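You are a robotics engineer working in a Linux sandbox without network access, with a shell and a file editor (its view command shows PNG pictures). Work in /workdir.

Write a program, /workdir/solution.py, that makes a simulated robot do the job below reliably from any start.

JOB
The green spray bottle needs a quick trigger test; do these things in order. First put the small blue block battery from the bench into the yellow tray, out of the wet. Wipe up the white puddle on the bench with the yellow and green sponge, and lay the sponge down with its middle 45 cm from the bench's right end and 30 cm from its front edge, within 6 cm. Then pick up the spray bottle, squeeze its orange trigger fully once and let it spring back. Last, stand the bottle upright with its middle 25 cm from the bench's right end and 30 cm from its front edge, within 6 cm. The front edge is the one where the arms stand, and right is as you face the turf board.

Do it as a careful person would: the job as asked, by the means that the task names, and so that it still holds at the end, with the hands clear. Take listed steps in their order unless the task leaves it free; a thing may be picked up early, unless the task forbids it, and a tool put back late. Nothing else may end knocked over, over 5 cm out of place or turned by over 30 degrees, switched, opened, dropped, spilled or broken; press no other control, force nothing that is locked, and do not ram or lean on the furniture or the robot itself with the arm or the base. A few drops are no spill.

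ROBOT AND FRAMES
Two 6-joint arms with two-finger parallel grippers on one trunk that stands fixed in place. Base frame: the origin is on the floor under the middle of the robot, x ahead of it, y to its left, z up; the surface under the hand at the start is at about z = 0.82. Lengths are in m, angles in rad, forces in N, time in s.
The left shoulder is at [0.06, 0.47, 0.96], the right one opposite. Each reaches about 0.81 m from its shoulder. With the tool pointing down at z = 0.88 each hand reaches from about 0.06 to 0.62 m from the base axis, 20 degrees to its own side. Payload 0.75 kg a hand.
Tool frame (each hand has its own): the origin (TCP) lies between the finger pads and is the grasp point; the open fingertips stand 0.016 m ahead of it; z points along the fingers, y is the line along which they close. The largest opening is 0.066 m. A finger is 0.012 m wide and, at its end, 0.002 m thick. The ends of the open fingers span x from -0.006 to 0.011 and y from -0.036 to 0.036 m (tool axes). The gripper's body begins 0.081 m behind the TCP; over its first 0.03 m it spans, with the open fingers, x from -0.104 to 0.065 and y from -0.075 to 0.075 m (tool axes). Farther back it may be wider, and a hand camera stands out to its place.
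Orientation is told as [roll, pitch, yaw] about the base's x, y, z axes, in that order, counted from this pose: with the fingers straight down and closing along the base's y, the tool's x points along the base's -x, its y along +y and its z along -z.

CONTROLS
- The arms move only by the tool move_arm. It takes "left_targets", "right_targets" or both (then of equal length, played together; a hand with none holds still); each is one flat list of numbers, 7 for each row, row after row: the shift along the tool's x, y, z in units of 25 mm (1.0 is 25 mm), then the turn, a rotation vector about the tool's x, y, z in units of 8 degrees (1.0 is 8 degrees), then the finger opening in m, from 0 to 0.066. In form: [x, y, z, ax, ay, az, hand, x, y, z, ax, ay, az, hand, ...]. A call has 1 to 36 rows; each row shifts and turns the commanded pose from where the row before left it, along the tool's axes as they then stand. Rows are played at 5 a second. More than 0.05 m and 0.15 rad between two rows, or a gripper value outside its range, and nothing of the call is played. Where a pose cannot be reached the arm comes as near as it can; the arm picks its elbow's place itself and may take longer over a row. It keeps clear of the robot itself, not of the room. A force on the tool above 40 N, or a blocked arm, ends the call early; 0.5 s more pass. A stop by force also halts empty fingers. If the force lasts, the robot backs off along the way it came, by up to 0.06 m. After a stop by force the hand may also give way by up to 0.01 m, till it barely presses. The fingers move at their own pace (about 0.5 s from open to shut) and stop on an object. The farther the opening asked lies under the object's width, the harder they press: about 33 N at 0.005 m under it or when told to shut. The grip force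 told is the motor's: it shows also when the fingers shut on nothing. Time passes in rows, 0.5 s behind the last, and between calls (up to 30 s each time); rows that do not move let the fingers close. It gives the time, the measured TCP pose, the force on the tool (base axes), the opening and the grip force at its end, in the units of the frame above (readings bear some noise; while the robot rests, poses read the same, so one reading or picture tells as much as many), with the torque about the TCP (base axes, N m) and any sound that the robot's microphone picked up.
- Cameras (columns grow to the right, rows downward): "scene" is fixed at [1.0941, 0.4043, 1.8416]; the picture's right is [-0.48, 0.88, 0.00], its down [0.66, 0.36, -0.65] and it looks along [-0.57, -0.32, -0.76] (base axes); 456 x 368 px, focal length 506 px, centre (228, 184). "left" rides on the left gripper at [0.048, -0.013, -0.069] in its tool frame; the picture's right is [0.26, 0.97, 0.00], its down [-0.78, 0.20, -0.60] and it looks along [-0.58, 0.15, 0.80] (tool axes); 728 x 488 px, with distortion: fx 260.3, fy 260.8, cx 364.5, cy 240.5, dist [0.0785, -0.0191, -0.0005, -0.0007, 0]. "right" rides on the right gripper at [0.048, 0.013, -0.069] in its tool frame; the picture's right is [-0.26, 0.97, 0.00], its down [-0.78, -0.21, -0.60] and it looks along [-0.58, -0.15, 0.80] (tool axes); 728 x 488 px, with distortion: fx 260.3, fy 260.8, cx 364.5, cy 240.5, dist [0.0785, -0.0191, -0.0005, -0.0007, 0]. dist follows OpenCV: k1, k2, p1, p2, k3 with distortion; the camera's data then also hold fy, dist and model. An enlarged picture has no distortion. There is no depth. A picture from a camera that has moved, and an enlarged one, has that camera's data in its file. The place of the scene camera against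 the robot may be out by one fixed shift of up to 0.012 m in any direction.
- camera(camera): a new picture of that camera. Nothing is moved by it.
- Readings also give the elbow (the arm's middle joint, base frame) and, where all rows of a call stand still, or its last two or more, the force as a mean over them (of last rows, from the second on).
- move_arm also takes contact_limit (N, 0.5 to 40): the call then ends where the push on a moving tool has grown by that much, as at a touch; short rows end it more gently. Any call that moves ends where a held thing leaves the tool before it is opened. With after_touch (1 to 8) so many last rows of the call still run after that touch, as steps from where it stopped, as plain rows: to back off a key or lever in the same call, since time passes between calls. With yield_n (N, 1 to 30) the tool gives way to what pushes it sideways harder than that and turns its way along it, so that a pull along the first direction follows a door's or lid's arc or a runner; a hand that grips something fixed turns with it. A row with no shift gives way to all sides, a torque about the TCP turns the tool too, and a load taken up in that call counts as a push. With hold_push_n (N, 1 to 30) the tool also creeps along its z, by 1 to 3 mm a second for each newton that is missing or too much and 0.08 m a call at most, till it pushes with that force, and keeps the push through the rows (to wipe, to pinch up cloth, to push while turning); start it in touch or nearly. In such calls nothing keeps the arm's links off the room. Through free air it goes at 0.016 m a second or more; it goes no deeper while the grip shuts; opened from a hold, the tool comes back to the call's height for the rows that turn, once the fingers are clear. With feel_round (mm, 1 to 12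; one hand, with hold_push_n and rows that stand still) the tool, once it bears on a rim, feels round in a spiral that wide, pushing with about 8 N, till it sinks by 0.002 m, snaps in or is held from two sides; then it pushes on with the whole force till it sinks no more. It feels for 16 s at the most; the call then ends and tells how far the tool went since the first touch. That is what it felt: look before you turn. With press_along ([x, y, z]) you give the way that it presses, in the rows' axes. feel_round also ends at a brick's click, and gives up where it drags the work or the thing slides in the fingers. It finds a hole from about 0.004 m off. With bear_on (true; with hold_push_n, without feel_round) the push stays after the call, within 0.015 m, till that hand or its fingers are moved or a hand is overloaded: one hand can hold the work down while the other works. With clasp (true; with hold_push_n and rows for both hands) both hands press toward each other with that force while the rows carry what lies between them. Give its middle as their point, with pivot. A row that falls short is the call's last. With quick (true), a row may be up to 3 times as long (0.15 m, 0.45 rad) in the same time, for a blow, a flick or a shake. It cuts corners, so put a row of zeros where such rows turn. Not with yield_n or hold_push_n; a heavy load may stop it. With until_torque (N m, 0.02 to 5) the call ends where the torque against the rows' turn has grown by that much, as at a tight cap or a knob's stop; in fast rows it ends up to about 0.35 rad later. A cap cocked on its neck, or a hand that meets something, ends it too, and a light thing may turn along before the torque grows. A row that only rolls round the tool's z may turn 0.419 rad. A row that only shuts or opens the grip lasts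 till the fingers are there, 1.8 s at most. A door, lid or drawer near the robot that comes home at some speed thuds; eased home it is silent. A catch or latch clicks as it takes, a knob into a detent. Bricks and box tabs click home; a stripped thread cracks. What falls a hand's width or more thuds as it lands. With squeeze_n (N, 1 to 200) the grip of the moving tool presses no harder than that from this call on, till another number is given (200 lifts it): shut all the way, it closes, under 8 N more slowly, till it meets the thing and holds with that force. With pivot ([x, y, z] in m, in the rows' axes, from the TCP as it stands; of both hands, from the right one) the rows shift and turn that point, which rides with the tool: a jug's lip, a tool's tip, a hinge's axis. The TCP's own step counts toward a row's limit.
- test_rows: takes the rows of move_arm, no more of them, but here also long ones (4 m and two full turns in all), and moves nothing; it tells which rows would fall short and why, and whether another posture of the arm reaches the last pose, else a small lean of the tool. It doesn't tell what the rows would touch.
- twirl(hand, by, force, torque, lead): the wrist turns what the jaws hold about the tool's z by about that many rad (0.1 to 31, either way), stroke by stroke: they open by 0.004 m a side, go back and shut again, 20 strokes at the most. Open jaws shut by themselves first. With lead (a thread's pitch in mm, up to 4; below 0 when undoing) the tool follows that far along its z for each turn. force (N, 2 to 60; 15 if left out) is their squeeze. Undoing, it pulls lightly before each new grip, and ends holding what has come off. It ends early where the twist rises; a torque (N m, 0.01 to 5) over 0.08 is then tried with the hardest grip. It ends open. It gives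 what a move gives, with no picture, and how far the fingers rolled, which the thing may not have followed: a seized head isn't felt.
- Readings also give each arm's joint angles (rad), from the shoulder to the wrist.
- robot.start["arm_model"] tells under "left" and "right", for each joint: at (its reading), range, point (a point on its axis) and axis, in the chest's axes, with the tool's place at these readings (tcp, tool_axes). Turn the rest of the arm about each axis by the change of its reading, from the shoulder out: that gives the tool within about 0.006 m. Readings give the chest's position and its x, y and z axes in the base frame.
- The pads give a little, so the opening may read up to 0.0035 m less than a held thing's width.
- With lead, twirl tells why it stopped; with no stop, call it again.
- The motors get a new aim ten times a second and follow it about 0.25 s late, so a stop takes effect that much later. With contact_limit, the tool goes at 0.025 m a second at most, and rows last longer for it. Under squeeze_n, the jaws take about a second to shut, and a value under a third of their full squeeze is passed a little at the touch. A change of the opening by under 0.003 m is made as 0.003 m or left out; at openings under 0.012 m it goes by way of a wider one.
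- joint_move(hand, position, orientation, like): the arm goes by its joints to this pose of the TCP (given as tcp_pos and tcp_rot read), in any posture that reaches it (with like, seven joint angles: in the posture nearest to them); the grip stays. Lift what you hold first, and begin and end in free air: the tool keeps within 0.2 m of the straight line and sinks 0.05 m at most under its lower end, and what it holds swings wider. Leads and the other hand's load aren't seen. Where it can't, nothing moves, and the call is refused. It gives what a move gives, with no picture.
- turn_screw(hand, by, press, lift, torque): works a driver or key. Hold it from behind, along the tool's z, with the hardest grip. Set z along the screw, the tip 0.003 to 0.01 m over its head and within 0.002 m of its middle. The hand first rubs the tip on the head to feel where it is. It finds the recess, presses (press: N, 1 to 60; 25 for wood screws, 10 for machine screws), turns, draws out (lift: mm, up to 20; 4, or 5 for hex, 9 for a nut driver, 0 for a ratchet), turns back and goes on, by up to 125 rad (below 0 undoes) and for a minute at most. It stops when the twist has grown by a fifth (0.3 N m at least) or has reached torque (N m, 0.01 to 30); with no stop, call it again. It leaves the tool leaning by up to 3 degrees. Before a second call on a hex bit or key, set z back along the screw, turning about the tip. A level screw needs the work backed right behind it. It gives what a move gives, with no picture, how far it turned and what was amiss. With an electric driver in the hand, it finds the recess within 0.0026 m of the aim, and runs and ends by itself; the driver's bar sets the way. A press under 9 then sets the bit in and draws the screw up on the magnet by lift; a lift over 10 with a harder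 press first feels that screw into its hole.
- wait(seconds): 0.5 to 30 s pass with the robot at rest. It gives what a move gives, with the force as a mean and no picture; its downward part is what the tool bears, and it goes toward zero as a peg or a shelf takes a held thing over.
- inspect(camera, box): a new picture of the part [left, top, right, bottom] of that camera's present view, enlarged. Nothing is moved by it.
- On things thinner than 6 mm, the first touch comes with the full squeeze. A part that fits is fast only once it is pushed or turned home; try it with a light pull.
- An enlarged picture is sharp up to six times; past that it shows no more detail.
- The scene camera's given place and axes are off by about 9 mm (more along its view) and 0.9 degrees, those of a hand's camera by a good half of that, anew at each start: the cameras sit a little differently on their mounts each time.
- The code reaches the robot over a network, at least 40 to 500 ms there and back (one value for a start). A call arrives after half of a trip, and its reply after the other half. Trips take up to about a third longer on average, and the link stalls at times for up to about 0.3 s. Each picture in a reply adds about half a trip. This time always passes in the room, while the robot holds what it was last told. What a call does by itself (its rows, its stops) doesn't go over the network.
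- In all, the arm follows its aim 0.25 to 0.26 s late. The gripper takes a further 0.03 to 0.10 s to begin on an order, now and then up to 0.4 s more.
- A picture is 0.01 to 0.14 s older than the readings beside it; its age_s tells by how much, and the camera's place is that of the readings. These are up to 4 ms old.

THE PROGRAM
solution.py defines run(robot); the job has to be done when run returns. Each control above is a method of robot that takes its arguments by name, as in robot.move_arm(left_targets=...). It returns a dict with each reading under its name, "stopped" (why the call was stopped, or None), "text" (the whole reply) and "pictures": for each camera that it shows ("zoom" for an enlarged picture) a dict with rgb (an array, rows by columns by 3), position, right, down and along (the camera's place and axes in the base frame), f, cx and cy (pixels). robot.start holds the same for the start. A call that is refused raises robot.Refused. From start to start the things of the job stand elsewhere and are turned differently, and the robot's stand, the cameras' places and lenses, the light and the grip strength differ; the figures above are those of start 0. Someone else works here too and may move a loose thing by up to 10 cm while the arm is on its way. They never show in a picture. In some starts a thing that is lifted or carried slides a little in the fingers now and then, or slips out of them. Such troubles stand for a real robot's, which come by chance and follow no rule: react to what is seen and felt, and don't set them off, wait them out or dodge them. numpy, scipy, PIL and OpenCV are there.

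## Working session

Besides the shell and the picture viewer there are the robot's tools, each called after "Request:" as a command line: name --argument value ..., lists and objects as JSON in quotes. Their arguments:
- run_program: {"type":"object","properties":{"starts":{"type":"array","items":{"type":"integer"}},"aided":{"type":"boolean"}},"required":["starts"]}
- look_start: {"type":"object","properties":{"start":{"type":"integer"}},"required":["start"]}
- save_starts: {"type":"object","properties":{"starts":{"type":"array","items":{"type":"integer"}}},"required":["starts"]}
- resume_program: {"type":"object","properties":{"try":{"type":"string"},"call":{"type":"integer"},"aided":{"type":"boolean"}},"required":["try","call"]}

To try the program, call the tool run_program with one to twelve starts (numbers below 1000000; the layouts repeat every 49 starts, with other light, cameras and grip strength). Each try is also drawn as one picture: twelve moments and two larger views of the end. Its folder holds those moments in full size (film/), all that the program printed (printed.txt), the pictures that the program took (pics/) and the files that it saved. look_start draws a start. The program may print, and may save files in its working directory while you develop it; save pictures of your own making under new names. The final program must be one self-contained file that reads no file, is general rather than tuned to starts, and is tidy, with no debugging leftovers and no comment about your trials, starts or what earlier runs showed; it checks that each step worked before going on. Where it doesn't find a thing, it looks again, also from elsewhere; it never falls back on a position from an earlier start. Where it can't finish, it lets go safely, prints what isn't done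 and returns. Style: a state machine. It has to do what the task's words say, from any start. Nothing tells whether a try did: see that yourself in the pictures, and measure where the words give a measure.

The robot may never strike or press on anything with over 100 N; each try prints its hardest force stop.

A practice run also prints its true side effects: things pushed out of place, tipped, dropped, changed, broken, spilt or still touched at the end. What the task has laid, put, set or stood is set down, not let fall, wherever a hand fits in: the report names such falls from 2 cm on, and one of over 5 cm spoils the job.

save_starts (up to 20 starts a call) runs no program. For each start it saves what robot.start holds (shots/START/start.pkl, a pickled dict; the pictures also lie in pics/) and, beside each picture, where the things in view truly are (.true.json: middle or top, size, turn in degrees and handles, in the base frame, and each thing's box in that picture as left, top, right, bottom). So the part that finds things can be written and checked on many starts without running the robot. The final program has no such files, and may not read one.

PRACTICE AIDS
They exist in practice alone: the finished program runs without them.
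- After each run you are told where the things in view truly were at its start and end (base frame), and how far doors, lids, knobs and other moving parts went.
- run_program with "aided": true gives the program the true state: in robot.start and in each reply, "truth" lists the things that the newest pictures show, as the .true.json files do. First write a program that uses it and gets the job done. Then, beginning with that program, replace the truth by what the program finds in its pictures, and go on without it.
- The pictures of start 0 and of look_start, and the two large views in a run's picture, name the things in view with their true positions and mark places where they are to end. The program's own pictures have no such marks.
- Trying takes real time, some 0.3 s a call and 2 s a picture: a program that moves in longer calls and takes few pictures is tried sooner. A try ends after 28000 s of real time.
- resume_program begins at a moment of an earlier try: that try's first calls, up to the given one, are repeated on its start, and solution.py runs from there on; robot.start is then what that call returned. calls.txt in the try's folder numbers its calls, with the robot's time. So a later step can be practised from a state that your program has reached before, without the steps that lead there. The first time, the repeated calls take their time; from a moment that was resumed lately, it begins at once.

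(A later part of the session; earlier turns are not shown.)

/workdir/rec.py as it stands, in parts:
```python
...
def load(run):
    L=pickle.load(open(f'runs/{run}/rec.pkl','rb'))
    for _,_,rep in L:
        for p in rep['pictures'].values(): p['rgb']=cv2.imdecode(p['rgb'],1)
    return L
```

```bash
cd /workdir; cat src/20_shapes.py src/30_vision.py
```

```text
# ---------------------------------------------------------------- shapes
# A shape is a list of convex parts (colour, corners). Its origin is on the bench under its middle.

BATTERY = [('print', box((-0.0223, 0.0223), (-0.013, 0.013), (0.0, 0.017)))]
TRAY = [('yellow', box((-0.075, 0.075), (-0.06, 0.06), (0.0, 0.04)))]
SPONGE = [('yellow', rounded(0.0945, 0.064, 0.0085, (0.002, 0.025))),
          ('green', rounded(0.0945, 0.064, 0.0085, (0.026, 0.0315)))]
# The bottle's x runs from its neck toward the nozzle.
BOTTLE = [('green', np.vstack([oval(0.0816, 0.051, (0.003, 0.079), 2.6), oval(0.072, 0.0475, (0.091,), 2.4),
                               oval(0.0256, 0.0256, (0.138,))])),
          ('green', oval(0.027, 0.027, (0.135, 0.162))),
          ('orange', oval(0.033, 0.033, (0.162, 0.181))),
          ('orange', oval(0.0217, 0.0217, (0.181, 0.1945))),
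          ('orange', slab([(0.0395, 0.202), (0.0317, 0.200), (0.0424, 0.1735), (0.0472, 0.1735)], 0.0128)),
          ('orange', slab([(0.0472, 0.1735), (0.0424, 0.1735), (0.0396, 0.1555), (0.0438, 0.1555)], 0.0128)),
          ('white', slab([(0.044, 0.225), (-0.0233, 0.2215), (-0.030, 0.217), (-0.035, 0.205), (-0.018, 0.192),
                          (0.012, 0.1945), (0.044, 0.204)], 0.023)),
          ('white', slab([(-0.035, 0.205), (-0.040, 0.186), (-0.034, 0.1805), (-0.018, 0.192)], 0.023)),
          ('orange', box((0.045, 0.058), (-0.0075, 0.0075), (0.207, 0.222)))]

# The colour to look for, the height and the size of that colour's patch, and the turn after which it looks the same.
Kind = namedtuple('Kind', 'shape colour height size period')
KINDS = {'battery': Kind(BATTERY, 'blue', 0.012, 0.03, np.pi), 'tray': Kind(TRAY, 'yellow', 0.02, 0.125, np.pi),
         'sponge': Kind(SPONGE, 'green', 0.03, 0.072, np.pi), 'bottle': Kind(BOTTLE, 'green', 0.07, 0.08, 2 * np.pi)}

# A finger, in the tool's frame, with its pad at y = 0.
BLADE = np.vstack([box((-0.0025, 0.0074), (0.0001, 0.0019), (0.0176,)), box((-0.0211, 0.0217), (0.0052,), (-0.035,)),
                   box((-0.02, 0.0181), (0.0249,), (-0.035,))])
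FINGER_ROOT = np.vstack([BLADE[4:], box((-0.028, 0.028), (0.006, 0.027), (-0.046, -0.058)),
                         box((-0.02, 0.02), (0.008, 0.027), (-0.078,))])


def fingers(opening, parts=(BLADE, FINGER_ROOT)):
    """The two fingers as a shape in the tool's frame."""
    return [('dark', (part + [0, opening / 2, 0]) * [1, side, 1]) for side in (1, -1) for part in parts]


FINGERTIP = np.array([0.0074, 0.0, 0.0176])
GRIPPER_BODY = np.vstack([lattice((-0.033, 0.033), (-0.075, 0.075), (-0.1, -0.078), 0.023),
                          lattice((-0.11, -0.05), (-0.025, 0.025), (-0.14, -0.085), 0.028),
                          lattice((0.045, 0.068), (-0.03, 0.03), (-0.095, -0.068), 0.028)])


def finger_points(opening):
    """Points along the edges of both fingers."""
    blade = [BLADE[tip] + share * (BLADE[root] - BLADE[tip])
             for tip, root in ((0, 4), (2, 5), (1, 6), (3, 7)) for share in (0.0, 0.25, 0.5, 0.75)]
    return np.vstack([corners for _, corners in fingers(opening, (np.array(blade), FINGER_ROOT))])


# ---------------------------------------------------------------- pictures

WOOD_RGB = np.array([205.0, 178.0, 140.0], np.float32)


def ramp(value, zero, one):
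    return np.clip((value - zero) / (one - zero), 0.0, 1.0)


class View:
    """One picture without distortion, as maps that tell how well each pixel fits each colour."""

    def __init__(self, picture, wood=None):
        rgb = np.ascontiguousarray(picture['rgb'])
        self.height, self.width = rgb.shape[:2]
        self.focal = np.array([picture['f'], picture.get('fy', picture['f'])], float)
        self.centre = np.array([picture['cx'], picture['cy']], float) - 0.5
        self.seen = np.ones(rgb.shape[:2], np.uint8)
        if picture.get('dist') is not None:
            K = np.array([[self.focal[0], 0, self.centre[0]], [0, self.focal[1], self.centre[1]], [0, 0, 1]])
            maps = cv2.initUndistortRectifyMap(K, np.array(picture['dist'], float), None, K,
                                               (self.width, self.height), cv2.CV_32FC1)
            rgb = cv2.remap(rgb, *maps, cv2.INTER_LINEAR, borderMode=cv2.BORDER_REPLICATE)
            self.seen = cv2.remap(self.seen, *maps, cv2.INTER_NEAREST)
        axes = np.column_stack([picture['right'], picture['down'], picture['along']])
        self.tool = Pose(picture['position'], Rotation.from_matrix(axes).as_matrix())
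        self.mount = WORLD
        self.rgb = cv2.GaussianBlur(rgb.astype(np.float32), (0, 0), 0.7)
        self.wood = self._wood_colour(wood)
        self.colour = self._colour_maps()

    @property
    def camera(self):
        return self.tool * self.mount

    def _wood_colour(self, known):
        """The bench's colour in this picture, which sets the white balance."""
        colours = self.rgb[::4, ::4] + 1
        if known is None:
            pixels = np.dstack(np.meshgrid(np.arange(0, self.width, 4), np.arange(0, self.height, 4)))
            x, y = self.on_level(pixels, BENCH_Z)[..., :2].transpose(2, 0, 1)
            tint = np.log(colours / WOOD_RGB)
            like = (x > 0.3) & (x < 0.6) & (y > -0.28) & (y < 0.6) & (np.ptp(tint, axis=2) < 0.3)
        else:
            tint = np.log(colours / known)
            like = np.ptp(tint, axis=2) < 0.1
        like &= np.abs(tint[..., 1]) < 0.6
        if like.mean() < 0.02:
            return WOOD_RGB if known is None else known
        return np.median(colours[like], axis=0)

    def _colour_maps(self):
        balanced = self.rgb * (WOOD_RGB / self.wood)
        r, g, b = cv2.split(balanced + 8)
        red, blue, light = np.log(r / g), np.log(b / g), balanced.max(axis=2) / WOOD_RGB[0]
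        glare = ramp(self.rgb.min(axis=2), 235, 250)
        lit = ramp(light, 0.08, 0.16)
        warm = ramp(blue, -0.36, -0.56) * ramp(red, -0.15, 0.0) * lit
        grey = np.maximum(ramp(blue, -0.17, -0.08) * ramp(red, -0.22, -0.1), glare)
        dark = ramp(light, 0.55, 0.25)
        return {'green': ramp(red, -0.03, -0.3) * ramp(blue, -0.03, -0.15) * lit,
                'yellow': warm,
                'orange': warm * ramp(red + 0.1 * blue, 0.0, 0.12),
                'white': grey * ramp(light, 0.35, 0.6),
                'blue': ramp(blue, 0.06, 0.2) * ramp(red, -0.05, -0.2) * lit,
                'print': np.maximum(ramp(blue, -0.17, -0.06), glare),
                'dark': dark,
                'wood': (1 - ramp(np.abs(blue + 0.24), 0.07, 0.13)) * (1 - ramp(np.abs(red - 0.14), 0.06, 0.12))
                * ramp(light, 0.3, 0.45)}

    def pixels(self, points):
        """Where points given in the camera's frame show."""
        return points[..., :2] / np.maximum(points[..., 2:], 0.004) * self.focal + self.centre

    def project(self, points):
        return self.pixels(self.camera.inverse()(points))

    def on_level(self, pixels, z):
        """The points at height z that show at these pixels."""
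        flat = (np.asarray(pixels, float) - self.centre) / self.focal
        rays = np.concatenate([flat, np.ones_like(flat[..., :1])], axis=-1) @ self.camera.R.T
        return self.camera.p + rays * ((z - self.camera.p[2]) / np.minimum(rays[..., 2:], -0.02))

    def outlines(self, shape, relative):
        """(colour, corners, pixels) of each part's outline, the farthest part first."""
        found = []
        for colour, corners in shape:
            points = relative(corners)
            if points[:, 2].max() > 0.01:
                pixels = np.clip(self.pixels(points), -8000, 8000)
                hull = cv2.convexHull(pixels.astype(np.float32), returnPoints=False)[:, 0]
                found.append((-np.linalg.norm(points.mean(axis=0)), colour, corners[hull], pixels[hull]))
        return [part[1:] for part in sorted(found, key=lambda part: part[0])]

    def cover(self, shape, relative, grow=0):
        """Mask of the pixels that a shape covers."""
        mask = np.zeros((self.height, self.width), np.uint8)
        for _, _, pixels in self.outlines(shape, relative):
            fill(mask, pixels, 1)
        return cv2.dilate(mask, np.ones((2 * grow + 1,) * 2, np.uint8)) if grow else mask

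    def hide(self, shape, relative, grow):
        self.seen = self.seen & (1 - self.cover(shape, relative, grow))


def fill(image, pixels, value):
    cv2.fillConvexPoly(image, np.round(pixels * 8).astype(np.int32), value, shift=3)


def sample(image, pixels, nearest=False):
    grid = np.ascontiguousarray(np.atleast_3d(pixels).reshape(len(pixels), -1, 2), np.float32)
    values = cv2.remap(image, grid, None, cv2.INTER_NEAREST if nearest else cv2.INTER_LINEAR)
    return values.reshape(pixels.shape[:-1] + image.shape[2:])


def outline_points(view, shape, relative):
    """Points along the edges at which a shape's colour ends: (colour, points, pixels, outward normals)."""
    parts = view.outlines(shape, relative)
    number = {colour: k + 1 for k, colour in enumerate(dict.fromkeys(colour for colour, _ in shape))}
    labels = np.zeros((view.height, view.width), np.uint8)
    for colour, _, pixels in parts:
        fill(labels, pixels, number[colour])
    for colour, corners, pixels in parts:
        sides = np.roll(pixels, -1, axis=0) - pixels
        lengths = np.linalg.norm(sides, axis=1) + 1e-9
        ends = np.cumsum(lengths)
        along = np.arange(1.0, ends[-1], max(3.0, ends[-1] / 400))
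        if not len(along):
            continue
        side = np.searchsorted(ends, along)
        share = 1 - (ends[side] - along) / lengths[side]
        points = corners[side] + share[:, None] * (np.roll(corners, -1, axis=0) - corners)[side]
        normals = sides[side][:, ::-1] * [1, -1] / lengths[side, None]
        at = view.pixels(relative(points))
        keep = ((sample(labels, at - 1.5 * normals, True) == number[colour])
                & (sample(labels, at + 2.5 * normals, True) != number[colour])
                & (sample(view.seen, at + 3 * normals, True) > 0) & (sample(view.seen, at - 3 * normals, True) > 0))
        if keep.any():
            yield colour, points[keep], at[keep], normals[keep]


def match_edges(view, shape, relative, reach):
    """Seeks each outline point's edge in the picture within reach pixels: points, normals, targets, found."""
    steps = np.arange(-reach - 3, reach + 4)
    matches = []
    for colour, points, at, normals in outline_points(view, shape, relative):
        line = at[:, None] + steps[None, :, None] * normals[:, None]
        profile, seen = sample(view.colour[colour], line), sample(view.seen, line, True)
        n = len(steps) - 6
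        drop = sum(profile[:, k:k + n] - profile[:, 6 - k:6 - k + n] for k in range(3)) / 3
        drop = drop * seen[:, :n] * seen[:, 6:]
        best = np.argmax(drop * (1 - 0.3 * np.abs(steps[3:-3]) / reach), axis=1)
        rough = at + steps[3:-3][best, None] * normals
        across = sample(view.rgb, rough[:, None] + np.arange(-3, 4)[None, :, None] * normals[:, None])
        contrast = (across[:, 0] - across[:, -1])[:, None]
        falls = np.maximum(-(np.diff(across, axis=1) * contrast).sum(axis=2), 0) ** 2 + 1e-9
        offset = falls @ np.arange(-2.5, 3) / falls.sum(axis=1)
        matches.append((points, normals, rough + offset[:, None] * normals, drop[np.arange(len(best)), best] > 0.3))
    if not matches:
        return np.zeros((0, 3)), np.zeros((0, 2)), np.zeros((0, 2)), np.zeros(0, bool)
    return tuple(np.concatenate(column) for column in zip(*matches))


def misses(view, relative, points, normals, targets):
    return ((view.pixels(relative(points)) - targets) * normals).sum(axis=1)


def improve(matches, values, spread, widths):
    """One robust least-squares step for numbers that are expected within spread of zero.

    Each match is (view, edges, which, place): place() makes the shape's pose in that camera's frame
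    from the numbers with the indices in which.
    """
    all_slopes, all_misses = [], []
    for view, edges, which, place in matches:
        own = values[which]
        tried = np.array([misses(view, place(own + nudge), *edges)
                          for nudge in np.vstack([0 * own, 1e-5 * np.eye(len(own))])])
        all_slopes.append(np.zeros((tried.shape[1], len(values))))
        all_slopes[-1][:, which] = (tried[1:] - tried[0]).T / 1e-5
        all_misses.append(tried[0])
    slopes, miss = np.vstack(all_slopes), np.concatenate(all_misses)
    step = np.zeros(len(values))
    for width in widths:
        weights = 0.3 / (1 + ((miss + slopes @ step) / max(width, 1.0)) ** 2) ** 2 / max(1.0, widths[-1]) ** 2
        normal = slopes.T @ (slopes * weights[:, None]) + np.diag(spread ** -2)
        step = -np.linalg.solve(normal, slopes.T @ (weights * miss) + values / spread ** 2)
    return values + step


Fit = namedtuple('Fit', 'values share edges')


def fit_edges(view, shape, place, spread, reaches=(20, 14, 10, 6, 4, 4)):
    """Fits the numbers of place() so that a shape's outline lies on the picture's edges.

    Gives the numbers, the share of the visible outline that then lies on edges, and those edges.
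    """
    values = np.zeros(len(spread))
    for reach in reaches:
        *edges, found = match_edges(view, shape, place(values), reach)
        values = improve([(view, [column[found] for column in edges], np.arange(len(values)), place)],
                         values, np.array(spread), reach * np.array([0.6, 0.4, 0.25, 0.25]))
    *edges, found = match_edges(view, shape, place(values), 4)
    good = found & (np.abs(misses(view, place(values), *edges)) < 2.5)
    return Fit(values, float(good.sum() / max(len(good), 1)), [column[good] for column in edges])


def overlap(view, shape, relative):
    """How well the picture has a shape's colours where the shape would show, and how much of it is in view."""
    parts = view.outlines(shape, relative)
    labels = np.zeros((view.height, view.width), np.uint8)
    for k, (_, _, pixels) in enumerate(parts):
        fill(labels, pixels, k + 1)
    shown = labels * view.seen
    if shown.sum() == 0:
        return 0.0, 0.0
    area = max(np.count_nonzero(labels), max(cv2.contourArea(pixels.astype(np.float32)) for _, _, pixels in parts))
    agree = sum(view.colour[colour][shown == k + 1].sum() for k, (colour, _, _) in enumerate(parts))
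    return float(agree / np.count_nonzero(shown)), float(np.count_nonzero(shown) / area)


def slide(view, shape, poses, anchor, radius):
    """Slides each pose's outline over the picture, by up to radius at the anchor point.

    Gives (score, pose, the pixel to which the anchor went) for each, the best first.
    """
    relative = view.camera.inverse()
    depth = relative(anchor)[2]
    placed = [view.outlines(shape, relative * pose) for pose in poses]
    if depth < 0.03 or not all(placed):
        return []
    middle = view.project(anchor)
    pixels = np.vstack([part[2] for parts in placed for part in parts])
    low, high = np.maximum(pixels.min(axis=0), middle - 400), np.minimum(pixels.max(axis=0), middle + 400)
    scale = min(1.0, 80 / (high - low).max())
    margin = int(min(radius / depth, 1.0) * view.focal[0] * scale) + 1
    size = np.ceil((high - low) * scale).astype(int) + 1
    crop = np.array([[scale, 0, margin - low[0] * scale], [0, scale, margin - low[1] * scale]])
    votes = {colour: cv2.warpAffine((2 * view.colour[colour] - 1) * view.seen * (3 if colour == 'orange' else 1),
                                    crop, tuple(size + 2 * margin))
             for colour in dict(shape)}
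    found = []
    for pose, parts in zip(poses, placed):
        labels = np.zeros(size[::-1], np.uint8)
        for colour, _, outline in parts:
            fill(labels, (outline - low) * scale, list(votes).index(colour) + 1)
        score = sum(cv2.matchTemplate(vote, (labels == k + 1).astype(np.float32), cv2.TM_CCORR)
                    for k, vote in enumerate(votes.values()))
        _, best, _, at = cv2.minMaxLoc(score)
        if best > 0:
            found.append((best, pose, middle + (np.array(at) - margin) / scale))
    return sorted(found, key=lambda item: -item[0])


def search_bench(view, shape, spot, radius, yaws):
    """The two poses on the bench near a spot at which a shape best covers its colours."""
    level = BENCH_Z + 0.7 * max(corners[:, 2].max() for _, corners in shape)
    chosen = []
    for _, pose, pixel in slide(view, shape, [Pose.on_bench(spot[0], spot[1], yaw) for yaw in yaws],
                                np.array([spot[0], spot[1], level]), radius):
        if len(chosen) < 2 and all(abs(wrap(pose.yaw - other.yaw)) > 0.6 for other in chosen):
            chosen.append(Pose.on_bench(*view.on_level(pixel, level)[:2], pose.yaw))
    return chosen


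# The pose of a thing on the bench in one view, and what that tells about the height and tilt of the hand.
Sighting = namedtuple('Sighting', 'view pose correction edges score')


def sight(view, name, spot, radius, yaws, tilt):
    """The best fit of a thing that stands on the bench near a spot, or None; tilt is the doubt in the hand's."""
    shape, best = KINDS[name].shape, None
    for pose in search_bench(view, shape, spot, radius, yaws):
        def place(values, pose=pose):
            return (nudged(view.tool, np.r_[0, 0, values[3:], 0]) * view.mount).inverse() * pose.moved(values)

        fit = fit_edges(view, shape, place, [0.02, 0.02, 0.3, 0.005, tilt, tilt])
        agree, shown = overlap(view, shape, place(fit.values))
        score = fit.share ** 2 * agree * np.sqrt(shown * len(fit.edges[0]))
        if (fit.share > 0.55 and agree > 0.55 and shown > 0.25 and len(fit.edges[0]) > 10
                and abs(fit.values[3]) < 0.02 and (best is None or score > best.score)):
            best = Sighting(view, pose.moved(fit.values), np.r_[0, 0, fit.values[3:], 0], fit.edges, score)
    return best


def sightings(view, name, tilt):
    """Every place in a view at which a patch of a thing's colour fits that thing, the best first."""
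    kind, found = KINDS[name], []
    mask = cv2.morphologyEx((view.colour[kind.colour] > 0.5).astype(np.uint8) & view.seen, cv2.MORPH_CLOSE,
                            np.ones((5, 5), np.uint8))
    _, _, stats, middles = cv2.connectedComponentsWithStats(mask)
    for area, middle in zip(stats[1:, cv2.CC_STAT_AREA], middles[1:]):
        spot = view.on_level(middle, BENCH_Z + kind.height)
        size = np.sqrt(area) * view.camera.inverse()(spot)[2] / view.focal[0]
        if area > 12 and 0.35 < size / kind.size < 2.2 and 0.12 < spot[0] < 0.8 and -0.6 < spot[1] < 0.65:
            found.append(sight(view, name, spot, 0.7 * kind.size, np.arange(0, kind.period, np.pi / 12), tilt))
    return sorted(filter(None, found), key=lambda sighting: -sighting.score)


def agreeing(found, period):
    """The strongest group of sightings that show a thing at one place and turn, the best first."""
    found = sorted(found, key=lambda sighting: -sighting.score)
    groups = [[lead] + [other for other in found if other.view is not lead.view
                        and np.linalg.norm(other.pose.p - lead.pose.p) < 0.06
                        and abs(wrap(other.pose.yaw - lead.pose.yaw, period)) < 0.35] for lead in found]
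    return max(groups, key=lambda group: sum(sighting.score for sighting in group), default=[])


def adjust(views, groups, tilt):
    """Fits the errors of both hands and the poses of the things to all sightings at once.

    views holds each hand's views and groups each thing's sightings. The views are corrected;
    the result is each hand's error and each thing's pose.
    """
    spread, matches = [], []

    def unknowns(*spreads):
        spread.extend(spreads)
        return list(range(len(spread) - len(spreads), len(spread)))

    of_hand = {hand: unknowns(0.004, 0.004, 0.006, tilt, tilt, tilt) for hand in views}
    of_view = {view: of_hand[hand] + unknowns(0.002, 0.002, 0.003, 0.012, 0.012, 0.012)
               for hand in views for view in views[hand]}
    of_thing = {name: unknowns(0.05, 0.05, 0.3) for name in groups}
    for name, group in groups.items():
        lead = group[0].pose
        for view, pose, _, edges, _ in group:
            twin = lead.moved([0, 0, pose.yaw - lead.yaw - wrap(pose.yaw - lead.yaw, KINDS[name].period)])

            def place(values, view=view, twin=twin):
                return (nudged(view.tool, values[:6] + values[6:12]) * view.mount).inverse() * twin.moved(values[12:])

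            matches.append((view, edges, of_view[view] + of_thing[name], place))
    values = np.zeros(len(spread))
    for width in (40, 15, 6, 3, 2) if matches else ():
        values = improve(matches, values, np.array(spread), [width] * 2)
    for view, which in of_view.items():
        view.tool = nudged(view.tool, values[which[:6]] + values[which[6:]])
    return ({hand: values[which] for hand, which in of_hand.items()},
            {name: groups[name][0].pose.moved(values[which]) for name, which in of_thing.items()})


def fit_free(view, shape, guess, middle, radius):
    """Fits a shape in all six ways near a guess, turning it about its point middle: the pose and the edges' share."""
    anchor = guess(middle)
    for _, _, pixel in slide(view, shape, [guess], anchor, radius):
        anchor = view.camera(np.append((pixel - view.centre) / view.focal, 1) * view.camera.inverse()(anchor)[2])

    def pose(values):
        return nudged(Pose(anchor, guess.R), values) * Pose(-np.array(middle), np.eye(3))

    fit = fit_edges(view, shape, lambda values: view.camera.inverse() * pose(values), [0.008] * 3 + [0.06] * 3)
    return pose(fit.values), fit.share


def colour_at(views, colour, points, things):
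    """How well points have a colour, as the views show that see them past the things, and how well they are seen."""
    total, weight = np.zeros(points.shape[:-1]), np.zeros(points.shape[:-1])
    for view in views:
        clear = view.seen
        for name, pose in things.items():
            clear = clear & (1 - view.cover(KINDS[name].shape, view.camera.inverse() * pose, 5))
        local = view.camera.inverse()(points)
        pixels = np.clip(view.pixels(local), -1e4, 1e4)
        steepness = (view.camera.p[2] - points[..., 2]) / np.linalg.norm(local, axis=-1)
        sharpness = sample(clear, pixels, True) * (local[..., 2] > 0.03) * np.clip(steepness, 0, 1) ** 3
        total += sharpness * sample(view.colour[colour], pixels)
        weight += sharpness
    return total / (weight + 1e-9), weight


def level_grid(x, y, step, z=BENCH_Z):
    xs, ys = np.meshgrid(np.arange(*x, step), np.arange(*y, step), indexing='ij')
    return np.dstack([xs, ys, np.full_like(xs, z)])


def wood_begins(wood, weight, places):
    """The place along the first axis at which the bench's wood begins, or None."""
    seen = weight > 0.1
    profile = ((2 * wood - 1) * seen).sum(axis=1) / (seen.sum(axis=1) + 5)
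    steps = np.correlate(profile, np.repeat([-1.0, 1.0], 8) / 16, 'valid')
    best = int(np.argmax(steps))
    return float(places[best + 7:best + 9].mean()) if steps[best] > 0.55 else None
```

```bash
cd /workdir; cat src/50_plan.py src/55_bench.py src/57_grasps.py; cat harness.py ed.py sm.sh build.sh
```

```text
# ---------------------------------------------------------------- planning

def block(pose, low, high):
    """An obstacle: a box between two corners in a pose's frame."""
    low, high = np.array(low, float), np.array(high, float)
    return pose((low + high) / 2), pose.R, (high - low) / 2


def blocks_of(shape, pose):
    return [block(pose, corners.min(axis=0), corners.max(axis=0)) for _, corners in shape]


def points_of(shape):
    return np.vstack([lattice(*zip(corners.min(axis=0), corners.max(axis=0)), 0.035) for _, corners in shape])


def distance(points, blocks):
    """From each point to the nearest block; below zero inside one."""
    middles, axes, halves = (np.array(column) for column in zip(*blocks))
    outside = np.abs((points - middles[:, None]) @ axes) - halves[:, None]
    return (np.linalg.norm(np.maximum(outside, 0), axis=2) + np.minimum(outside.max(axis=2), 0)).min(axis=0)


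Choice = namedtuple('Choice', 'cost result')


def cheapest(choices):
    return min(filter(None, choices), key=lambda choice: choice.cost, default=None)


def both(first, second):
    """The cost of two steps together, if both are possible."""
    return first and second and Choice(first.cost + second.cost, first.result)


class Planner:
    """Finds poses and ways at which one arm, with what it holds, is within reach and clear of the blocks."""

    def __init__(self, hand, blocks, opening, load=()):
        self.hand, self.blocks = hand, blocks
        self.points = np.vstack([GRIPPER_BODY, finger_points(opening), np.reshape(load, (-1, 3))])

    def room(self, pose):
        """The least clearance at a pose; too little reach counts as too little clearance."""
        linkage, read = self.hand.linkage, self.hand.as_read(pose)
        reach = 3 * linkage.slack(read) + 0.012
        if reach < -0.03:
            return reach
        elbow, wrist = linkage.solve(read)[:2]
        arm = np.vstack([np.linspace(pose([0, 0, -0.13]), pose([0, 0, -linkage.hand]), 3), np.linspace(wrist, elbow, 7)])
        points = pose(self.points)
        gaps = distance(np.vstack([arm, points]), self.blocks)
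        return min(reach, gaps[:len(arm)].min() - 0.052, gaps[len(arm):].min(),
                   points[:len(GRIPPER_BODY), 2].min() - BENCH_Z)

    def best(self, options, margin=0.012, ample=0.03, then=None):
        """Of the options (cost, poses, result), the cheapest Choice at whose poses there is room, or None.

        Each millimetre short of ample room adds one to the cost, and a stretched arm adds to it. With then,
        which plans the step that follows from a result, that step has to be possible too, and its cost is added.
        """
        choices = []
        for cost, poses, result in sorted(options, key=lambda option: option[0]):
            if not then and any(choice.cost <= cost for choice in choices):
                break
            room = ample
            for pose in poses:
                room = min(room, self.room(pose)) if room >= margin else room
            if room >= margin:
                stretch = max(0.9, *map(self.hand.linkage.stretch, poses))
                choices.append(Choice(cost + 1000 * (ample - room) + 15000 * (stretch - 0.9) ** 2, result))
        if then:
            firsts, choices = sorted(choices, key=lambda choice: choice.cost), []
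            for first in firsts:
                if len(choices) > 9 or any(choice.cost <= first.cost for choice in choices):
                    break
                later = then(first.result)
                choices += [Choice(first.cost + later.cost, first.result)] if later else []
        return cheapest(choices)

    def spare(self, path, ends, enough):
        """By how much a path has more room than it needs; near its ends it may have as little as they do."""
        least = np.inf
        for start, end in zip(path, path[1:]):
            way, angle = self.hand.linkage.between(start, end)
            count = int(max(np.linalg.norm(end.p - start.p) / 0.02, angle / 0.12)) + 1
            for share in np.arange(1, count + 1) / count:
                pose = way(share)
                need = min(0.028, *(room - 0.002 + 0.2 * np.linalg.norm(pose.p - at.p) for at, room in ends))
                least = min(least, self.room(pose) - need)
                if least < enough:
                    return least
        return least

    def route(self, goal):
        """The poses of a short way from where the hand is to the goal."""
        start = self.hand.pose
        paths = [[]]
        for height in (0.03, 0.06, 0.1, 0.15, 0.22):
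            level = max(start.p[2], goal.p[2]) + height - 0.03
            firsts = (start.raised(height), start.above(height), start.raised(level - start.p[2]))
            lasts = (goal.raised(height), goal.above(height), goal.raised(level - goal.p[2]))
            paths += [[pose] for pose in firsts + lasts] + [list(pair) for pair in zip(firsts, lasts)]
        way, random = self.hand.linkage.between(start, goal)[0], np.random.default_rng(0)
        for _ in range(150):
            via = way(random.uniform()).shifted(random.uniform([-0.2, -0.2, 0.0], [0.1, 0.2, 0.2]) * random.uniform())
            paths += [[via], [start.above(0.06), via, goal.above(0.06)]]
        paths = [[start] + path + [goal] for path in paths]
        paths.sort(key=lambda path: np.linalg.norm(np.diff([pose.p for pose in path], axis=0), axis=1).sum())
        ends = [(pose, self.room(pose)) for pose in (start, goal)]
        best, most = None, -0.016
        for path in paths:
            spare = self.spare(path, ends, most)
            if spare > most:
                best, most = path[1:], spare
            if most >= 0:
                break
        if best is None:
            raise Setback(f'the {self.hand.side} arm has no free way')
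        return best

    def go(self, goal, pace=0.03):
        self.hand.move(*self.route(goal), pace=pace)


# ---------------------------------------------------------------- the bench

# Where the middles have to end: so far from the bench's front edge and so far from its right end.
GOALS = {'sponge': (0.30, 0.45), 'bottle': (0.30, 0.25)}
TRAY_FLOOR = 0.003
TRAY_WALLS = [('yellow', box(x, y, (0.0, 0.04))) for side in (1, -1)
              for x, y in (((0.072 * side, 0.075 * side), (-0.06, 0.06)), ((-0.075, 0.075), (0.057 * side, 0.06 * side)))]
TRAY_GRID = level_grid((-0.074, 0.075), (-0.06, 0.061), 0.002, 0.011)


def patches(mask, least):
    """The masks of the connected patches with at least so many cells, the largest first."""
    _, labels, stats, _ = cv2.connectedComponentsWithStats(mask.astype(np.uint8))
    areas = stats[1:, cv2.CC_STAT_AREA]
    return [labels == k + 1 for k in np.argsort(-areas) if areas[k] >= least]


class Bench:
    """What has been seen of the bench: its edges, the things on it, the puddle and the room in the tray."""

    def __init__(self):
        self.things = {}
        self.front = self.right = self.wet = self.tray_room = None

    def goal(self, name):
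        return np.array([self.front, self.right]) + GOALS[name]

    def off_goal(self, name):
        return float(np.linalg.norm(self.things[name].p[:2] - self.goal(name)))

    def blocks(self, without=()):
        """The obstacles; beyond the strip where the job's things lie, the bench counts as crowded."""
        found = [block(WORLD, (0.74, -1, 0), (1.5, 1, 2))]
        if self.front is None or 'tray' not in self.things:
            found.append(block(WORLD, (0.15, -1, 0), (1.5, 1, BENCH_Z + 0.17)))
        else:
            back = max(self.front + 0.4, self.things.get('battery', WORLD).p[0] + 0.055)
            left = self.things['tray'].p[1]
            found = [block(WORLD, (self.front + 0.55, -1, 0), (1.5, 1, 2)),
                     block(WORLD, (back, -1, 0), (1.5, 1, BENCH_Z + 0.135)),
                     block(WORLD, (self.front, left + 0.24, 0), (1.5, 1, BENCH_Z + 0.17))]
        if 'bottle' not in self.things and 'bottle' not in without:
            found.append(block(WORLD, (0.15, -0.6, 0), (1.5, 0.08, BENCH_Z + 0.228)))
        for name, pose in self.things.items():
            if name not in without:
                found += blocks_of(TRAY_WALLS if name == 'tray' else KINDS[name].shape, pose)
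        return found

    def update(self, things, views):
        """Takes over what a survey has found, and seeks the edges and the puddle as long as they are unknown."""
        if 'tray' in things and 'tray' in self.things:
            turned = things['tray'].yaw - self.things['tray'].yaw
            things['tray'] = things['tray'].moved([0, 0, wrap(turned, np.pi) - turned])
        self.things = things
        if self.front is None:
            grid = level_grid((0.08, 0.45), (-0.3, 0.4), 0.004)
            self.front = wood_begins(*colour_at(views, 'wood', grid, things), grid[:, 0, 0])
        if self.front is not None and self.right is None:
            grid = level_grid((self.front + 0.02, self.front + 0.35), (-0.7, -0.15), 0.004).swapaxes(0, 1)
            self.right = wood_begins(*colour_at(views, 'wood', grid, things), grid[:, 0, 1])
        if self.right is not None and self.wet is None and 'bottle' in things:
            grid = level_grid((self.front + 0.01, self.front + 0.38), (self.right + 0.02, self.right + 0.8), 0.004)
            white, weight = colour_at(views, 'white', grid, things)
            for patch in patches((white > 0.5) & (weight > 0.1), 100)[:1]:
                self.wet = grid[patch]

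    def still_wet(self, views):
        """The white points round where the puddle was, and the share of that area which the views show."""
        grid = level_grid(*zip(self.wet.min(axis=0)[:2] - 0.03, self.wet.max(axis=0)[:2] + 0.03), 0.003)
        white, weight = colour_at(views, 'white', grid, self.things)
        wet = sum(patches((white > 0.5) & (weight > 0.1), 4), np.zeros(white.shape, bool))
        return grid[wet], float(np.mean(weight[8:-8, 8:-8] > 0.1))

    def map_tray(self, views):
        """Notes for each point of the tray's floor how far off the nearest fitting lies."""
        yellow, weight = colour_at(views, 'yellow', self.things['tray'](TRAY_GRID), {})
        taken = (yellow < 0.5) | (weight < 0.05)
        self.tray_room = 0.002 * cv2.distanceTransform((~taken).astype(np.uint8), cv2.DIST_L2, 5)

    def room_in_tray(self, points):
        """The room at points that are given in the tray's frame."""
        cells = (points[..., 1::-1] - TRAY_GRID[0, 0, 1::-1]) / 0.002
        return sample(self.tray_room, cells)

    def battery_in_tray(self, views):
        points = self.things['tray'](TRAY_GRID[2:-2, 2:-2]) + 0.009 * UP
        blue, white = (colour_at(views, colour, points, {})[0] for colour in ('blue', 'white'))
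        return any((blue[patch] > 0.5).sum() > 15 for patch in patches(blue + white > 0.5, 100))


# ---------------------------------------------------------------- grasps
# A grip is the tool's pose in the frame of the thing that it holds.

def battery_grips(azimuths):
    """(cost, grip) of the ways to pinch the battery with the fingertips just above the bench."""
    for azimuth, skew, lean in product(azimuths, range(-24, 25, 8), range(0, 55, 5)):
        axes = tool_axes(np.radians(azimuth + skew), np.radians(lean))
        place = -axes @ [0.0025, 0.0, 0.011]
        place[2] = 0.004 - (axes @ FINGERTIP)[2]
        yield 0.6 * abs(skew) + 0.04 * skew ** 2 + 0.2 * abs(lean - 15) + 0.8 * max(0, lean - 25), Pose(place, axes)


def battery_width(grip):
    """How far the jaws stay apart in a grip."""
    skew = abs(wrap(grip.azimuth, np.pi / 2))
    return (0.0255 if abs(grip.R[1, 1]) > 0.7 else 0.0455) / np.cos(skew) + 0.008 * skew


def sponge_entry(azimuth, lean, side):
    """The tool's poses on the way round the sponge, which is as wide as the open jaws.

    Rolled a little, the hand sets one finger against the sponge's side and then swings the other down.
    """
    axes = tool_axes(azimuth, lean)
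    across = side * axes[:, 1]

    def entry(roll, out, height):
        rolled = turn(cross(across, UP) * np.radians(roll)) @ axes
        tip = height * UP - across * (OPEN / 2 + out)
        return Pose(tip - rolled @ (FINGERTIP - [0, side * OPEN / 2, 0]), rolled)

    return [entry(8, 0.004, height) for height in (0.11, 0.06, 0.038, 0.027)] + [
        entry(8, -0.003, 0.027), entry(7, -0.005, 0.015), entry(0, -0.005, 0.01)]


def bottle_grips(skews):
    """(cost, grip) of the ways to hold the bottle by the sides of its head, clear of the trigger."""
    for azimuth, skew, lean in product((0, 180), skews, range(-30, 50, 10)):
        grip = Pose([0.0, 0.0, 0.207], tool_axes(np.radians(azimuth + skew), np.radians(lean))).backed(0.008)
        yield 0.1 * azimuth + 3 * abs(skew) + 0.3 * abs(lean - 30 * np.cos(np.radians(azimuth))), grip


# The other hand comes in from the side: one finger before the trigger's tip, one behind the neck.
PINCH = Pose([0.016, 0.0, 0.1605], tool_axes(-np.pi / 2, np.pi / 2)).backed(0.004)
SQUEEZE_LIFT = 0.06


def load_of(name, grip):
    """Points of a held thing in the tool's frame."""
    return grip.inverse()(points_of(KINDS[name].shape))


def resting(name, pose, level):
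    """A pose raised or lowered till the thing's lowest corner is at a level."""
    return pose.raised(level - min(pose(corners)[:, 2].min() for _, corners in KINDS[name].shape))


def strain(hand, pose):
    """The cost of a wrist that is turned away from the line of the arm."""
    return 4 * wrap(pose.azimuth - hand.linkage.bearing(pose.p)) ** 2


def spots_near(point, reach, step):
    """(cost, x, y) of the spots round a point; each millimetre off it costs one."""
    offsets = np.arange(-reach, reach + step / 2, step)
    return [(1000 * np.hypot(x, y), point[0] + x, point[1] + y)
            for x, y in product(offsets, offsets) if np.hypot(x, y) < reach + 0.001]


def plan_battery(bench, hand, then):
    """The grip for picking the battery up that also serves the step which then(grip) plans, or None."""
    battery, choices = bench.things['battery'], []
    for extra, azimuths, opening in ((0, (0, 180), 0.05), (25, (90, -90), OPEN)):
        options = [(extra + cost + strain(hand, battery * grip), [battery * grip, (battery * grip).above(0.08)], grip)
                   for cost, grip in battery_grips(azimuths)]
        choices.append(Planner(hand, bench.blocks(['battery']), opening).best(options, 0.004, then=then))
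    return cheapest(choices)


def tray_stations(pose):
    """The way in to a pose in the tray; from the first two poses the camera sees the tray past the battery."""
    return [pose.backed(0.13), pose.above(0.085), pose.raised(0.045)]


def plan_tray(bench, hand, grip):
    """The tool's pose, in the tray's frame, at which the battery lies among the fittings and the jaws can open."""
    tray, width, options = bench.things['tray'], battery_width(grip), []
    tips = grip(finger_points(width + 0.01))
    footprint = np.vstack([lattice((-0.024, 0.024), (-0.013, 0.013), (0, 0), 0.007), tips[tips[:, 2] < 0.022]])
    spots = level_grid((-0.036, 0.037), (-0.027, 0.028), 0.003, 0.0).reshape(-1, 3)
    lean = np.arccos(-grip.R[2, 2])
    for yaw in np.radians(np.arange(0, 360, 15)):
        room = bench.room_in_tray(spots[:, None] + footprint @ turn_z(yaw).T)
        costs = (5000 * np.maximum(0.007 - room.min(axis=1), 0) + 300 * np.mean(room < 0.002, axis=1)
                 + 200 * np.linalg.norm(spots, axis=1))
        for k, tilt in product(np.argsort(costs)[:40:4], np.radians([0, 10, 20, 30])):
            if tilt < lean + 0.1:
                battery = Pose(spots[k], turn_z(yaw) @ turn(tilt * grip.R[:, 1]))
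                pose = resting('battery', battery.shifted(battery.R @ UP * -0.008), TRAY_FLOOR) * grip
                options.append((costs[k] + 40 * tilt + 80 * tilt ** 2 + strain(hand, tray * pose),
                                [tray * station for station in [pose] + tray_stations(pose)], pose))
    planner = Planner(hand, bench.blocks(['battery']), width + 0.01, load_of('battery', grip))
    return planner.best(options, 0.007, 0.018)


def plan_placing(bench, hand, name, grip, spots, turn_cost=lambda yaw: 0.0):
    """The pose in which a held thing is best set down at one of the spots, or None; the battery stays dry."""
    options = []
    for (cost, x, y), yaw in product(spots, np.radians(np.arange(-180, 180, 15))):
        thing = Pose.on_bench(x, y, yaw)
        tool = thing * grip
        if x > bench.front + 0.06 and y > bench.right + 0.06:
            options.append((cost + strain(hand, tool) + turn_cost(yaw), [tool, tool.raised(0.04), tool.above(0.07)], thing))
    blocks = bench.blocks([name]) + blocks_of(TRAY, bench.things['tray'])
    if name == 'battery':
        blocks.append(block(WORLD, bench.wet.min(axis=0), bench.wet.max(axis=0)))
    return Planner(hand, blocks, OPEN, load_of(name, grip)).best(options)


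def plan_goal(bench, hand, name, grip):
    return plan_placing(bench, hand, name, grip, spots_near(bench.goal(name), 0.03, 0.015))


def plan_strokes(bench, hand, grip):
    """The sponge's poses along strokes that come in from dry bench and pass over all that is wet, or None."""
    options = []
    for yaw, margin in product(np.radians(np.arange(-180, 180, 10)), (0.02, 0.012, 0.005, -0.002)):
        frame = Pose(bench.wet.mean(axis=0), turn_z(yaw))
        wet = frame.inverse()(bench.wet)[:, :2]
        hull = cv2.convexHull(wet.astype(np.float32))[:, 0]
        inset = np.array([0.045, 0.03]) - margin
        angles = np.radians(np.arange(0, 360, 45))
        loop = []
        for way in np.column_stack([np.cos(angles), np.sin(angles)]):
            corner = inset * np.sign(np.round(way, 3)) * (0.85 if abs(way[0] * way[1]) > 0.1 else 1.0)
            loop.append(way * max(0.004, (hull @ way).max() - corner @ way))
        for first in range(0, 8, 2):
            lead_in = loop[first] + 0.055 * loop[first] / np.linalg.norm(loop[first])
            path = [lead_in] + list(np.roll(loop, 4 - first, axis=0)) + [loop[first - 4], loop[first]]
            poses = [frame * Pose([*point, 0.0], np.eye(3)) for point in path]
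            overhang = max(0.0, bench.front + 0.045 - poses[0].p[0])
            options.append((1500 * (0.02 - margin) + 1000 * overhang + 5 * (first % 4 == 0) + strain(hand, frame * grip),
                            [pose * grip for pose in poses[:9] + [poses[0].raised(0.05)]], poses))
    return Planner(hand, bench.blocks(['sponge']), 0.046, load_of('sponge', grip)).best(options, 0.004, 0.025)


def plan_sponge(bench, hand, then):
    """The entry for picking the sponge up that also serves the steps which then(grip) plans, or None."""
    sponge, options = bench.things['sponge'], []
    for azimuth, lean, side in product((0, np.pi), np.radians(np.arange(15, 45, 5)), (1, -1)):
        entry = sponge_entry(azimuth, lean, side)
        poses = [sponge * pose for pose in entry]
        options.append((60 * abs(lean - np.radians(28)) + strain(hand, poses[0]), poses, entry))
    return Planner(hand, bench.blocks(['sponge']), OPEN).best(options, 0.006, then=lambda entry: then(entry[-1]))


def plan_squeeze(bench, holder, pincher, grip):
    """The pose in which the lifted bottle is held out to the other hand, its nozzle toward the turf, or None."""
    options = []
    reach = Planner(pincher, bench.blocks(['bottle']), OPEN)
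    for (cost, x, y), yaw in product(spots_near((0.37, -0.12), 0.06, 0.03), np.radians([20, 10, 30, 0])):
        bottle = Pose.on_bench(x, y, yaw).raised(SQUEEZE_LIFT)
        if min(reach.room((bottle * PINCH).backed(back)) for back in (0.0, 0.14)) > 0.025:
            cost = 0.2 * cost + 30 * abs(yaw - np.radians(20)) + 1000 * max(0.0, bench.front + 0.09 - x)
            options.append((cost, [bottle * grip, bottle.raised(0.025 - SQUEEZE_LIFT) * grip], bottle))
    return Planner(holder, bench.blocks(['bottle']), 0.024, load_of('bottle', grip)).best(options)


def plan_bottle(bench, hand, then, skews=(0,)):
    """The grip for picking the bottle up that also serves the steps which then(grip) plans, or None."""
    options = []
    for cost, grip in bottle_grips(skews):
        tool = bench.things['bottle'] * grip
        options.append((cost + strain(hand, tool), [tool, tool.raised(0.03), tool.backed(0.07)], grip))
    return Planner(hand, bench.blocks(['bottle']), OPEN).best(options, then=then)


def plan_aside(bench, hand, grip):
    """Where the bottle is out of the way, turned so that it can be taken from behind."""
    spot = (bench.front + 0.17, bench.right + 0.11)
    ahead = hand.linkage.bearing(spot)
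    return plan_placing(bench, hand, 'bottle', grip, [(0.3 * cost, x, y) for cost, x, y in spots_near(spot, 0.05, 0.025)],
                        lambda yaw: 25 * abs(wrap(yaw - ahead)))


def plan_relay(bench, giver, taker, name, grip):
    """Where one hand can lay a thing so that it lies nearer to the other."""
    spots = product(bench.front + np.arange(0.1, 0.33, 0.03), np.arange(-0.09, 0.16, 0.03))
    facing = taker.linkage.bearing((0.45, 0.0))
    return plan_placing(bench, giver, name, grip,
                        [(500 * max(0.0, np.hypot(*(spot - taker.linkage.shoulder[:2])) - 0.6), *spot) for spot in spots],
                        lambda yaw: 15 * abs(wrap(yaw - facing, np.pi)))


def plan_lookout(bench, hand, point, distance):
    """A pose from which a hand's camera sees a point on the bench clear of the fingers, or None."""
    options = []
    for lean, swerve, scale in product((0, 12, 24, 36), (0, 25, -25, 50, -50), (1.0, 0.9, 1.15, 0.75, 1.3)):
        axes = tool_axes(hand.linkage.bearing(point) + np.radians(swerve), np.radians(lean))
        camera = np.array([point[0], point[1], BENCH_Z]) - scale * distance * axes @ [-0.24, 0.0, 0.97]
        pose = Pose(camera - axes @ hand.mount.p, axes)
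        options.append((0.5 * lean + 0.1 * abs(swerve) + 60 * abs(scale - 1), [pose], pose))
    return Planner(hand, bench.blocks() + hand.twin.blocks(), OPEN).best(options, 0.025, 0.04)

# ======== development harness
import pickle as _pk, time as _tm
_LOG=[]
np.set_printoptions(suppress=True,linewidth=200)
def note(*a): open('log.txt','a').write(' '.join(str(np.round(x,3 if np.abs(x).max(initial=0)<1 else 1)) if isinstance(x,(np.ndarray,float)) else str(x) for x in a)+'\n')
class _Rec:
    def __init__(s,r): s._r=r; s.start=r.start; s.Refused=r.Refused; s._keep('start',{},r.start)
    def _keep(s,name,kw,rep):
        rep=dict(rep); rep['pictures']={k:{**p,'rgb':cv2.imencode('.png',np.ascontiguousarray(p['rgb']))[1]} for k,p in rep.get('pictures',{}).items()}
        _LOG.append((name,kw,rep))
    def __getattr__(s,name):
        def call(**kw):
            rep=getattr(s._r,name)(**kw); s._keep(name,kw,rep)
            if name!='camera' and name!='inspect':
                h='left' if 'left_targets' in kw or kw.get('hand')=='left' else 'right'
                extra=[l for l in rep['text'].split('\n') if not l.startswith(('left_','right_','time','chest')) and 'joints allow' not in l]
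                note(f'  #{len(_LOG)-1}',rep['time'],h[0],len(kw.get(h+'_targets',[]))//7,{k:v for k,v in kw.items() if 'targets' not in k} or '',rep[h+'_tcp_pos'],'F',rep[h+'_ft_force'],'w',rep[h+'_grip_width'],rep[h+'_gripper_force'],extra or '')
            else: note(f'  #{len(_LOG)-1}',name,kw)
            return rep
        return call
_run=run
def run(robot):
    try: _run(_Rec(robot))
    finally: _pk.dump(_LOG,open('rec.pkl','wb')); note('cpu',_tm.process_time())
def azl(g): return f"az{np.degrees(np.arctan2(-g.R[0,1],g.R[1,1])):.0f} ln{np.degrees(np.arccos(-g.R[2,2])):.0f}"
def sub(p,old,new):
    s=open(p).read(); assert s.count(old)==1,(p,old,s.count(old)); open(p,'w').write(s.replace(old,new))
def between(p,a,b,new):
    s=open(p).read(); i=s.index(a); j=s.index(b,i); open(p,'w').write(s[:i]+new+s[j:])
GEO,SHP,VIS,ARM,PLN,BEN,GRA,JOB=['src/'+n+'.py' for n in('10_geometry','20_shapes','30_vision','40_arm','50_plan','55_bench','57_grasps','60_job')]
#!/bin/sh
# short log of runs: sm.sh RUNPREFIX [pattern]
for d in /workdir/runs/$1*; do echo "== $(basename $d)"; grep -E "${2:-^(survey|SETBACK|.* plan|still|sponge entry|cpu)|heard|left the|stopped}" $d/log.txt | cut -c1-${3:-210}; grep -v "^[a-z_]*: " $d/printed.txt | tail -12; done
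#!/bin/sh
cd /workdir; cat src/*.py > sol.py; cat sol.py harness.py > solution.py
```

```bash
cd /workdir; cat t26.py; python3 -c "
import numpy as np; d=np.load('lagdata.npy',allow_pickle=True); print(d.shape); print(d[:3])"; ls runs | tail -30; grep -hE "^(pressed|stroke|still)" runs/019*_1/log.txt runs/019*_6/log.txt 2>/dev/null | head -60
```

```text
from t19 import *
rows=[]
for d in sorted(glob.glob('runs/01[569]*')):
    if d.endswith('016_start6') or d.endswith('016_start5'): continue
    L=pickle.load(open(d+'/rec.pkl','rb')); o=lags(d); last={}
    for n,h,q,lag,tau,rd,aim,rep in o:
        kw=L[n][1]; R=np.reshape(kw[h+'_targets'],(-1,7))
        if h in last and len(R)<=11 and np.linalg.norm(R[-1,:3])*25<4 and rd.p[2]>.858:
            dq=np.delete(q-last[h],2); sh=np.array([.06,.47 if h=='left' else -.47])
            rows.append((int(d.split('start')[1]),h=='left',np.linalg.norm(rd.p[:2]-sh),*dq,*lag,q[1],q[3],q[5],rep[h+'_gripper_force']>10 and abs(rep[h+'_grip_width']-.0237)<.001))
        last[h]=q
A=np.array(rows); print(len(A)); np.save('lagdata.npy',A)
for j in (0,1,2):
  for sg in (-1,1):
    m=(A[:,3+j]*sg>.008); s=f'j{j} {sg:+d}:'
    for lo,hi in((.2,.4),(.4,.5),(.5,.57),(.57,.63),(.63,.8)):
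        k=m&(A[:,2]>=lo)&(A[:,2]<hi)
        s+=f' [{lo}] n{k.sum()} {1000*np.median(A[k,9+j]):.0f}±{1000*np.std(A[k,9+j]):.0f}' if k.any() else ' -'
    print(s)
for st in sorted(set(A[:,0])):
  for lf in (1,0):
    s=f'{st:.0f} {"RL"[lf]}'
    for sg in(-1,1):
        m=(A[:,0]==st)&(A[:,1]==lf)&(A[:,4]*sg>.008)
        for lo,hi in((.2,.45),(.45,.6),(.6,.8)):
            k=m&(A[:,2]>=lo)&(A[:,2]<hi); s+=f' {1000*np.median(A[k,10]):4.0f}({k.sum():2d})' if k.any() else '     -   '
        s+=' |'
    print(s)
(647, 19)
[[ 4.00000000e+00  1.00000000e+00  5.74251687e-01  4.00000000e-03
  -7.00000000e-03  7.30000000e-02 -5.00000000e-03 -1.04000000e-01
   1.40000000e-02  3.83025340e-03 -3.77415699e-02  1.00841699e-02
  -1.38345538e-02 -5.87864752e-03  6.61748971e-03  6.02000000e-01
   1.32800000e+00  8.31000000e-01  0.00000000e+00]
 [ 4.00000000e+00  1.00000000e+00  5.75197053e-01  1.00000000e-03
  -9.00000000e-02 -8.40000000e-02  2.40000000e-02  1.71000000e-01
  -3.20000000e-02 -5.68745432e-04 -3.15169948e-02 -1.27297018e-02
  -9.00318839e-03  9.51650225e-03  4.36177651e-04  5.71000000e-01
   1.30200000e+00  8.76000000e-01  0.00000000e+00]
 [ 4.00000000e+00  1.00000000e+00  4.31868545e-01  1.10000000e-02
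   6.30000000e-02  7.70000000e-02 -1.74000000e-01 -1.15000000e-01
   1.88000000e-01  1.70796562e-03  1.18634129e-02  1.23986506e-02
  -5.35006018e-03 -7.20098004e-03  6.29330461e-03  1.68000000e-01
   2.03500000e+00  7.07000000e-01  0.00000000e+00]]
004_start41
005_start41
006_start11
006_start4
007_start11
007_start4
008_start4
009_start4
010_start4
011_start4
012_start4
013_start11
014_start4
015_start4
016_start0
016_start1
016_start2
016_start3
016_start5
016_start6
017_start6
018_start4
019_start1
019_start10
019_start13
019_start14
019_start34
019_start5
019_start6
019_start7
```

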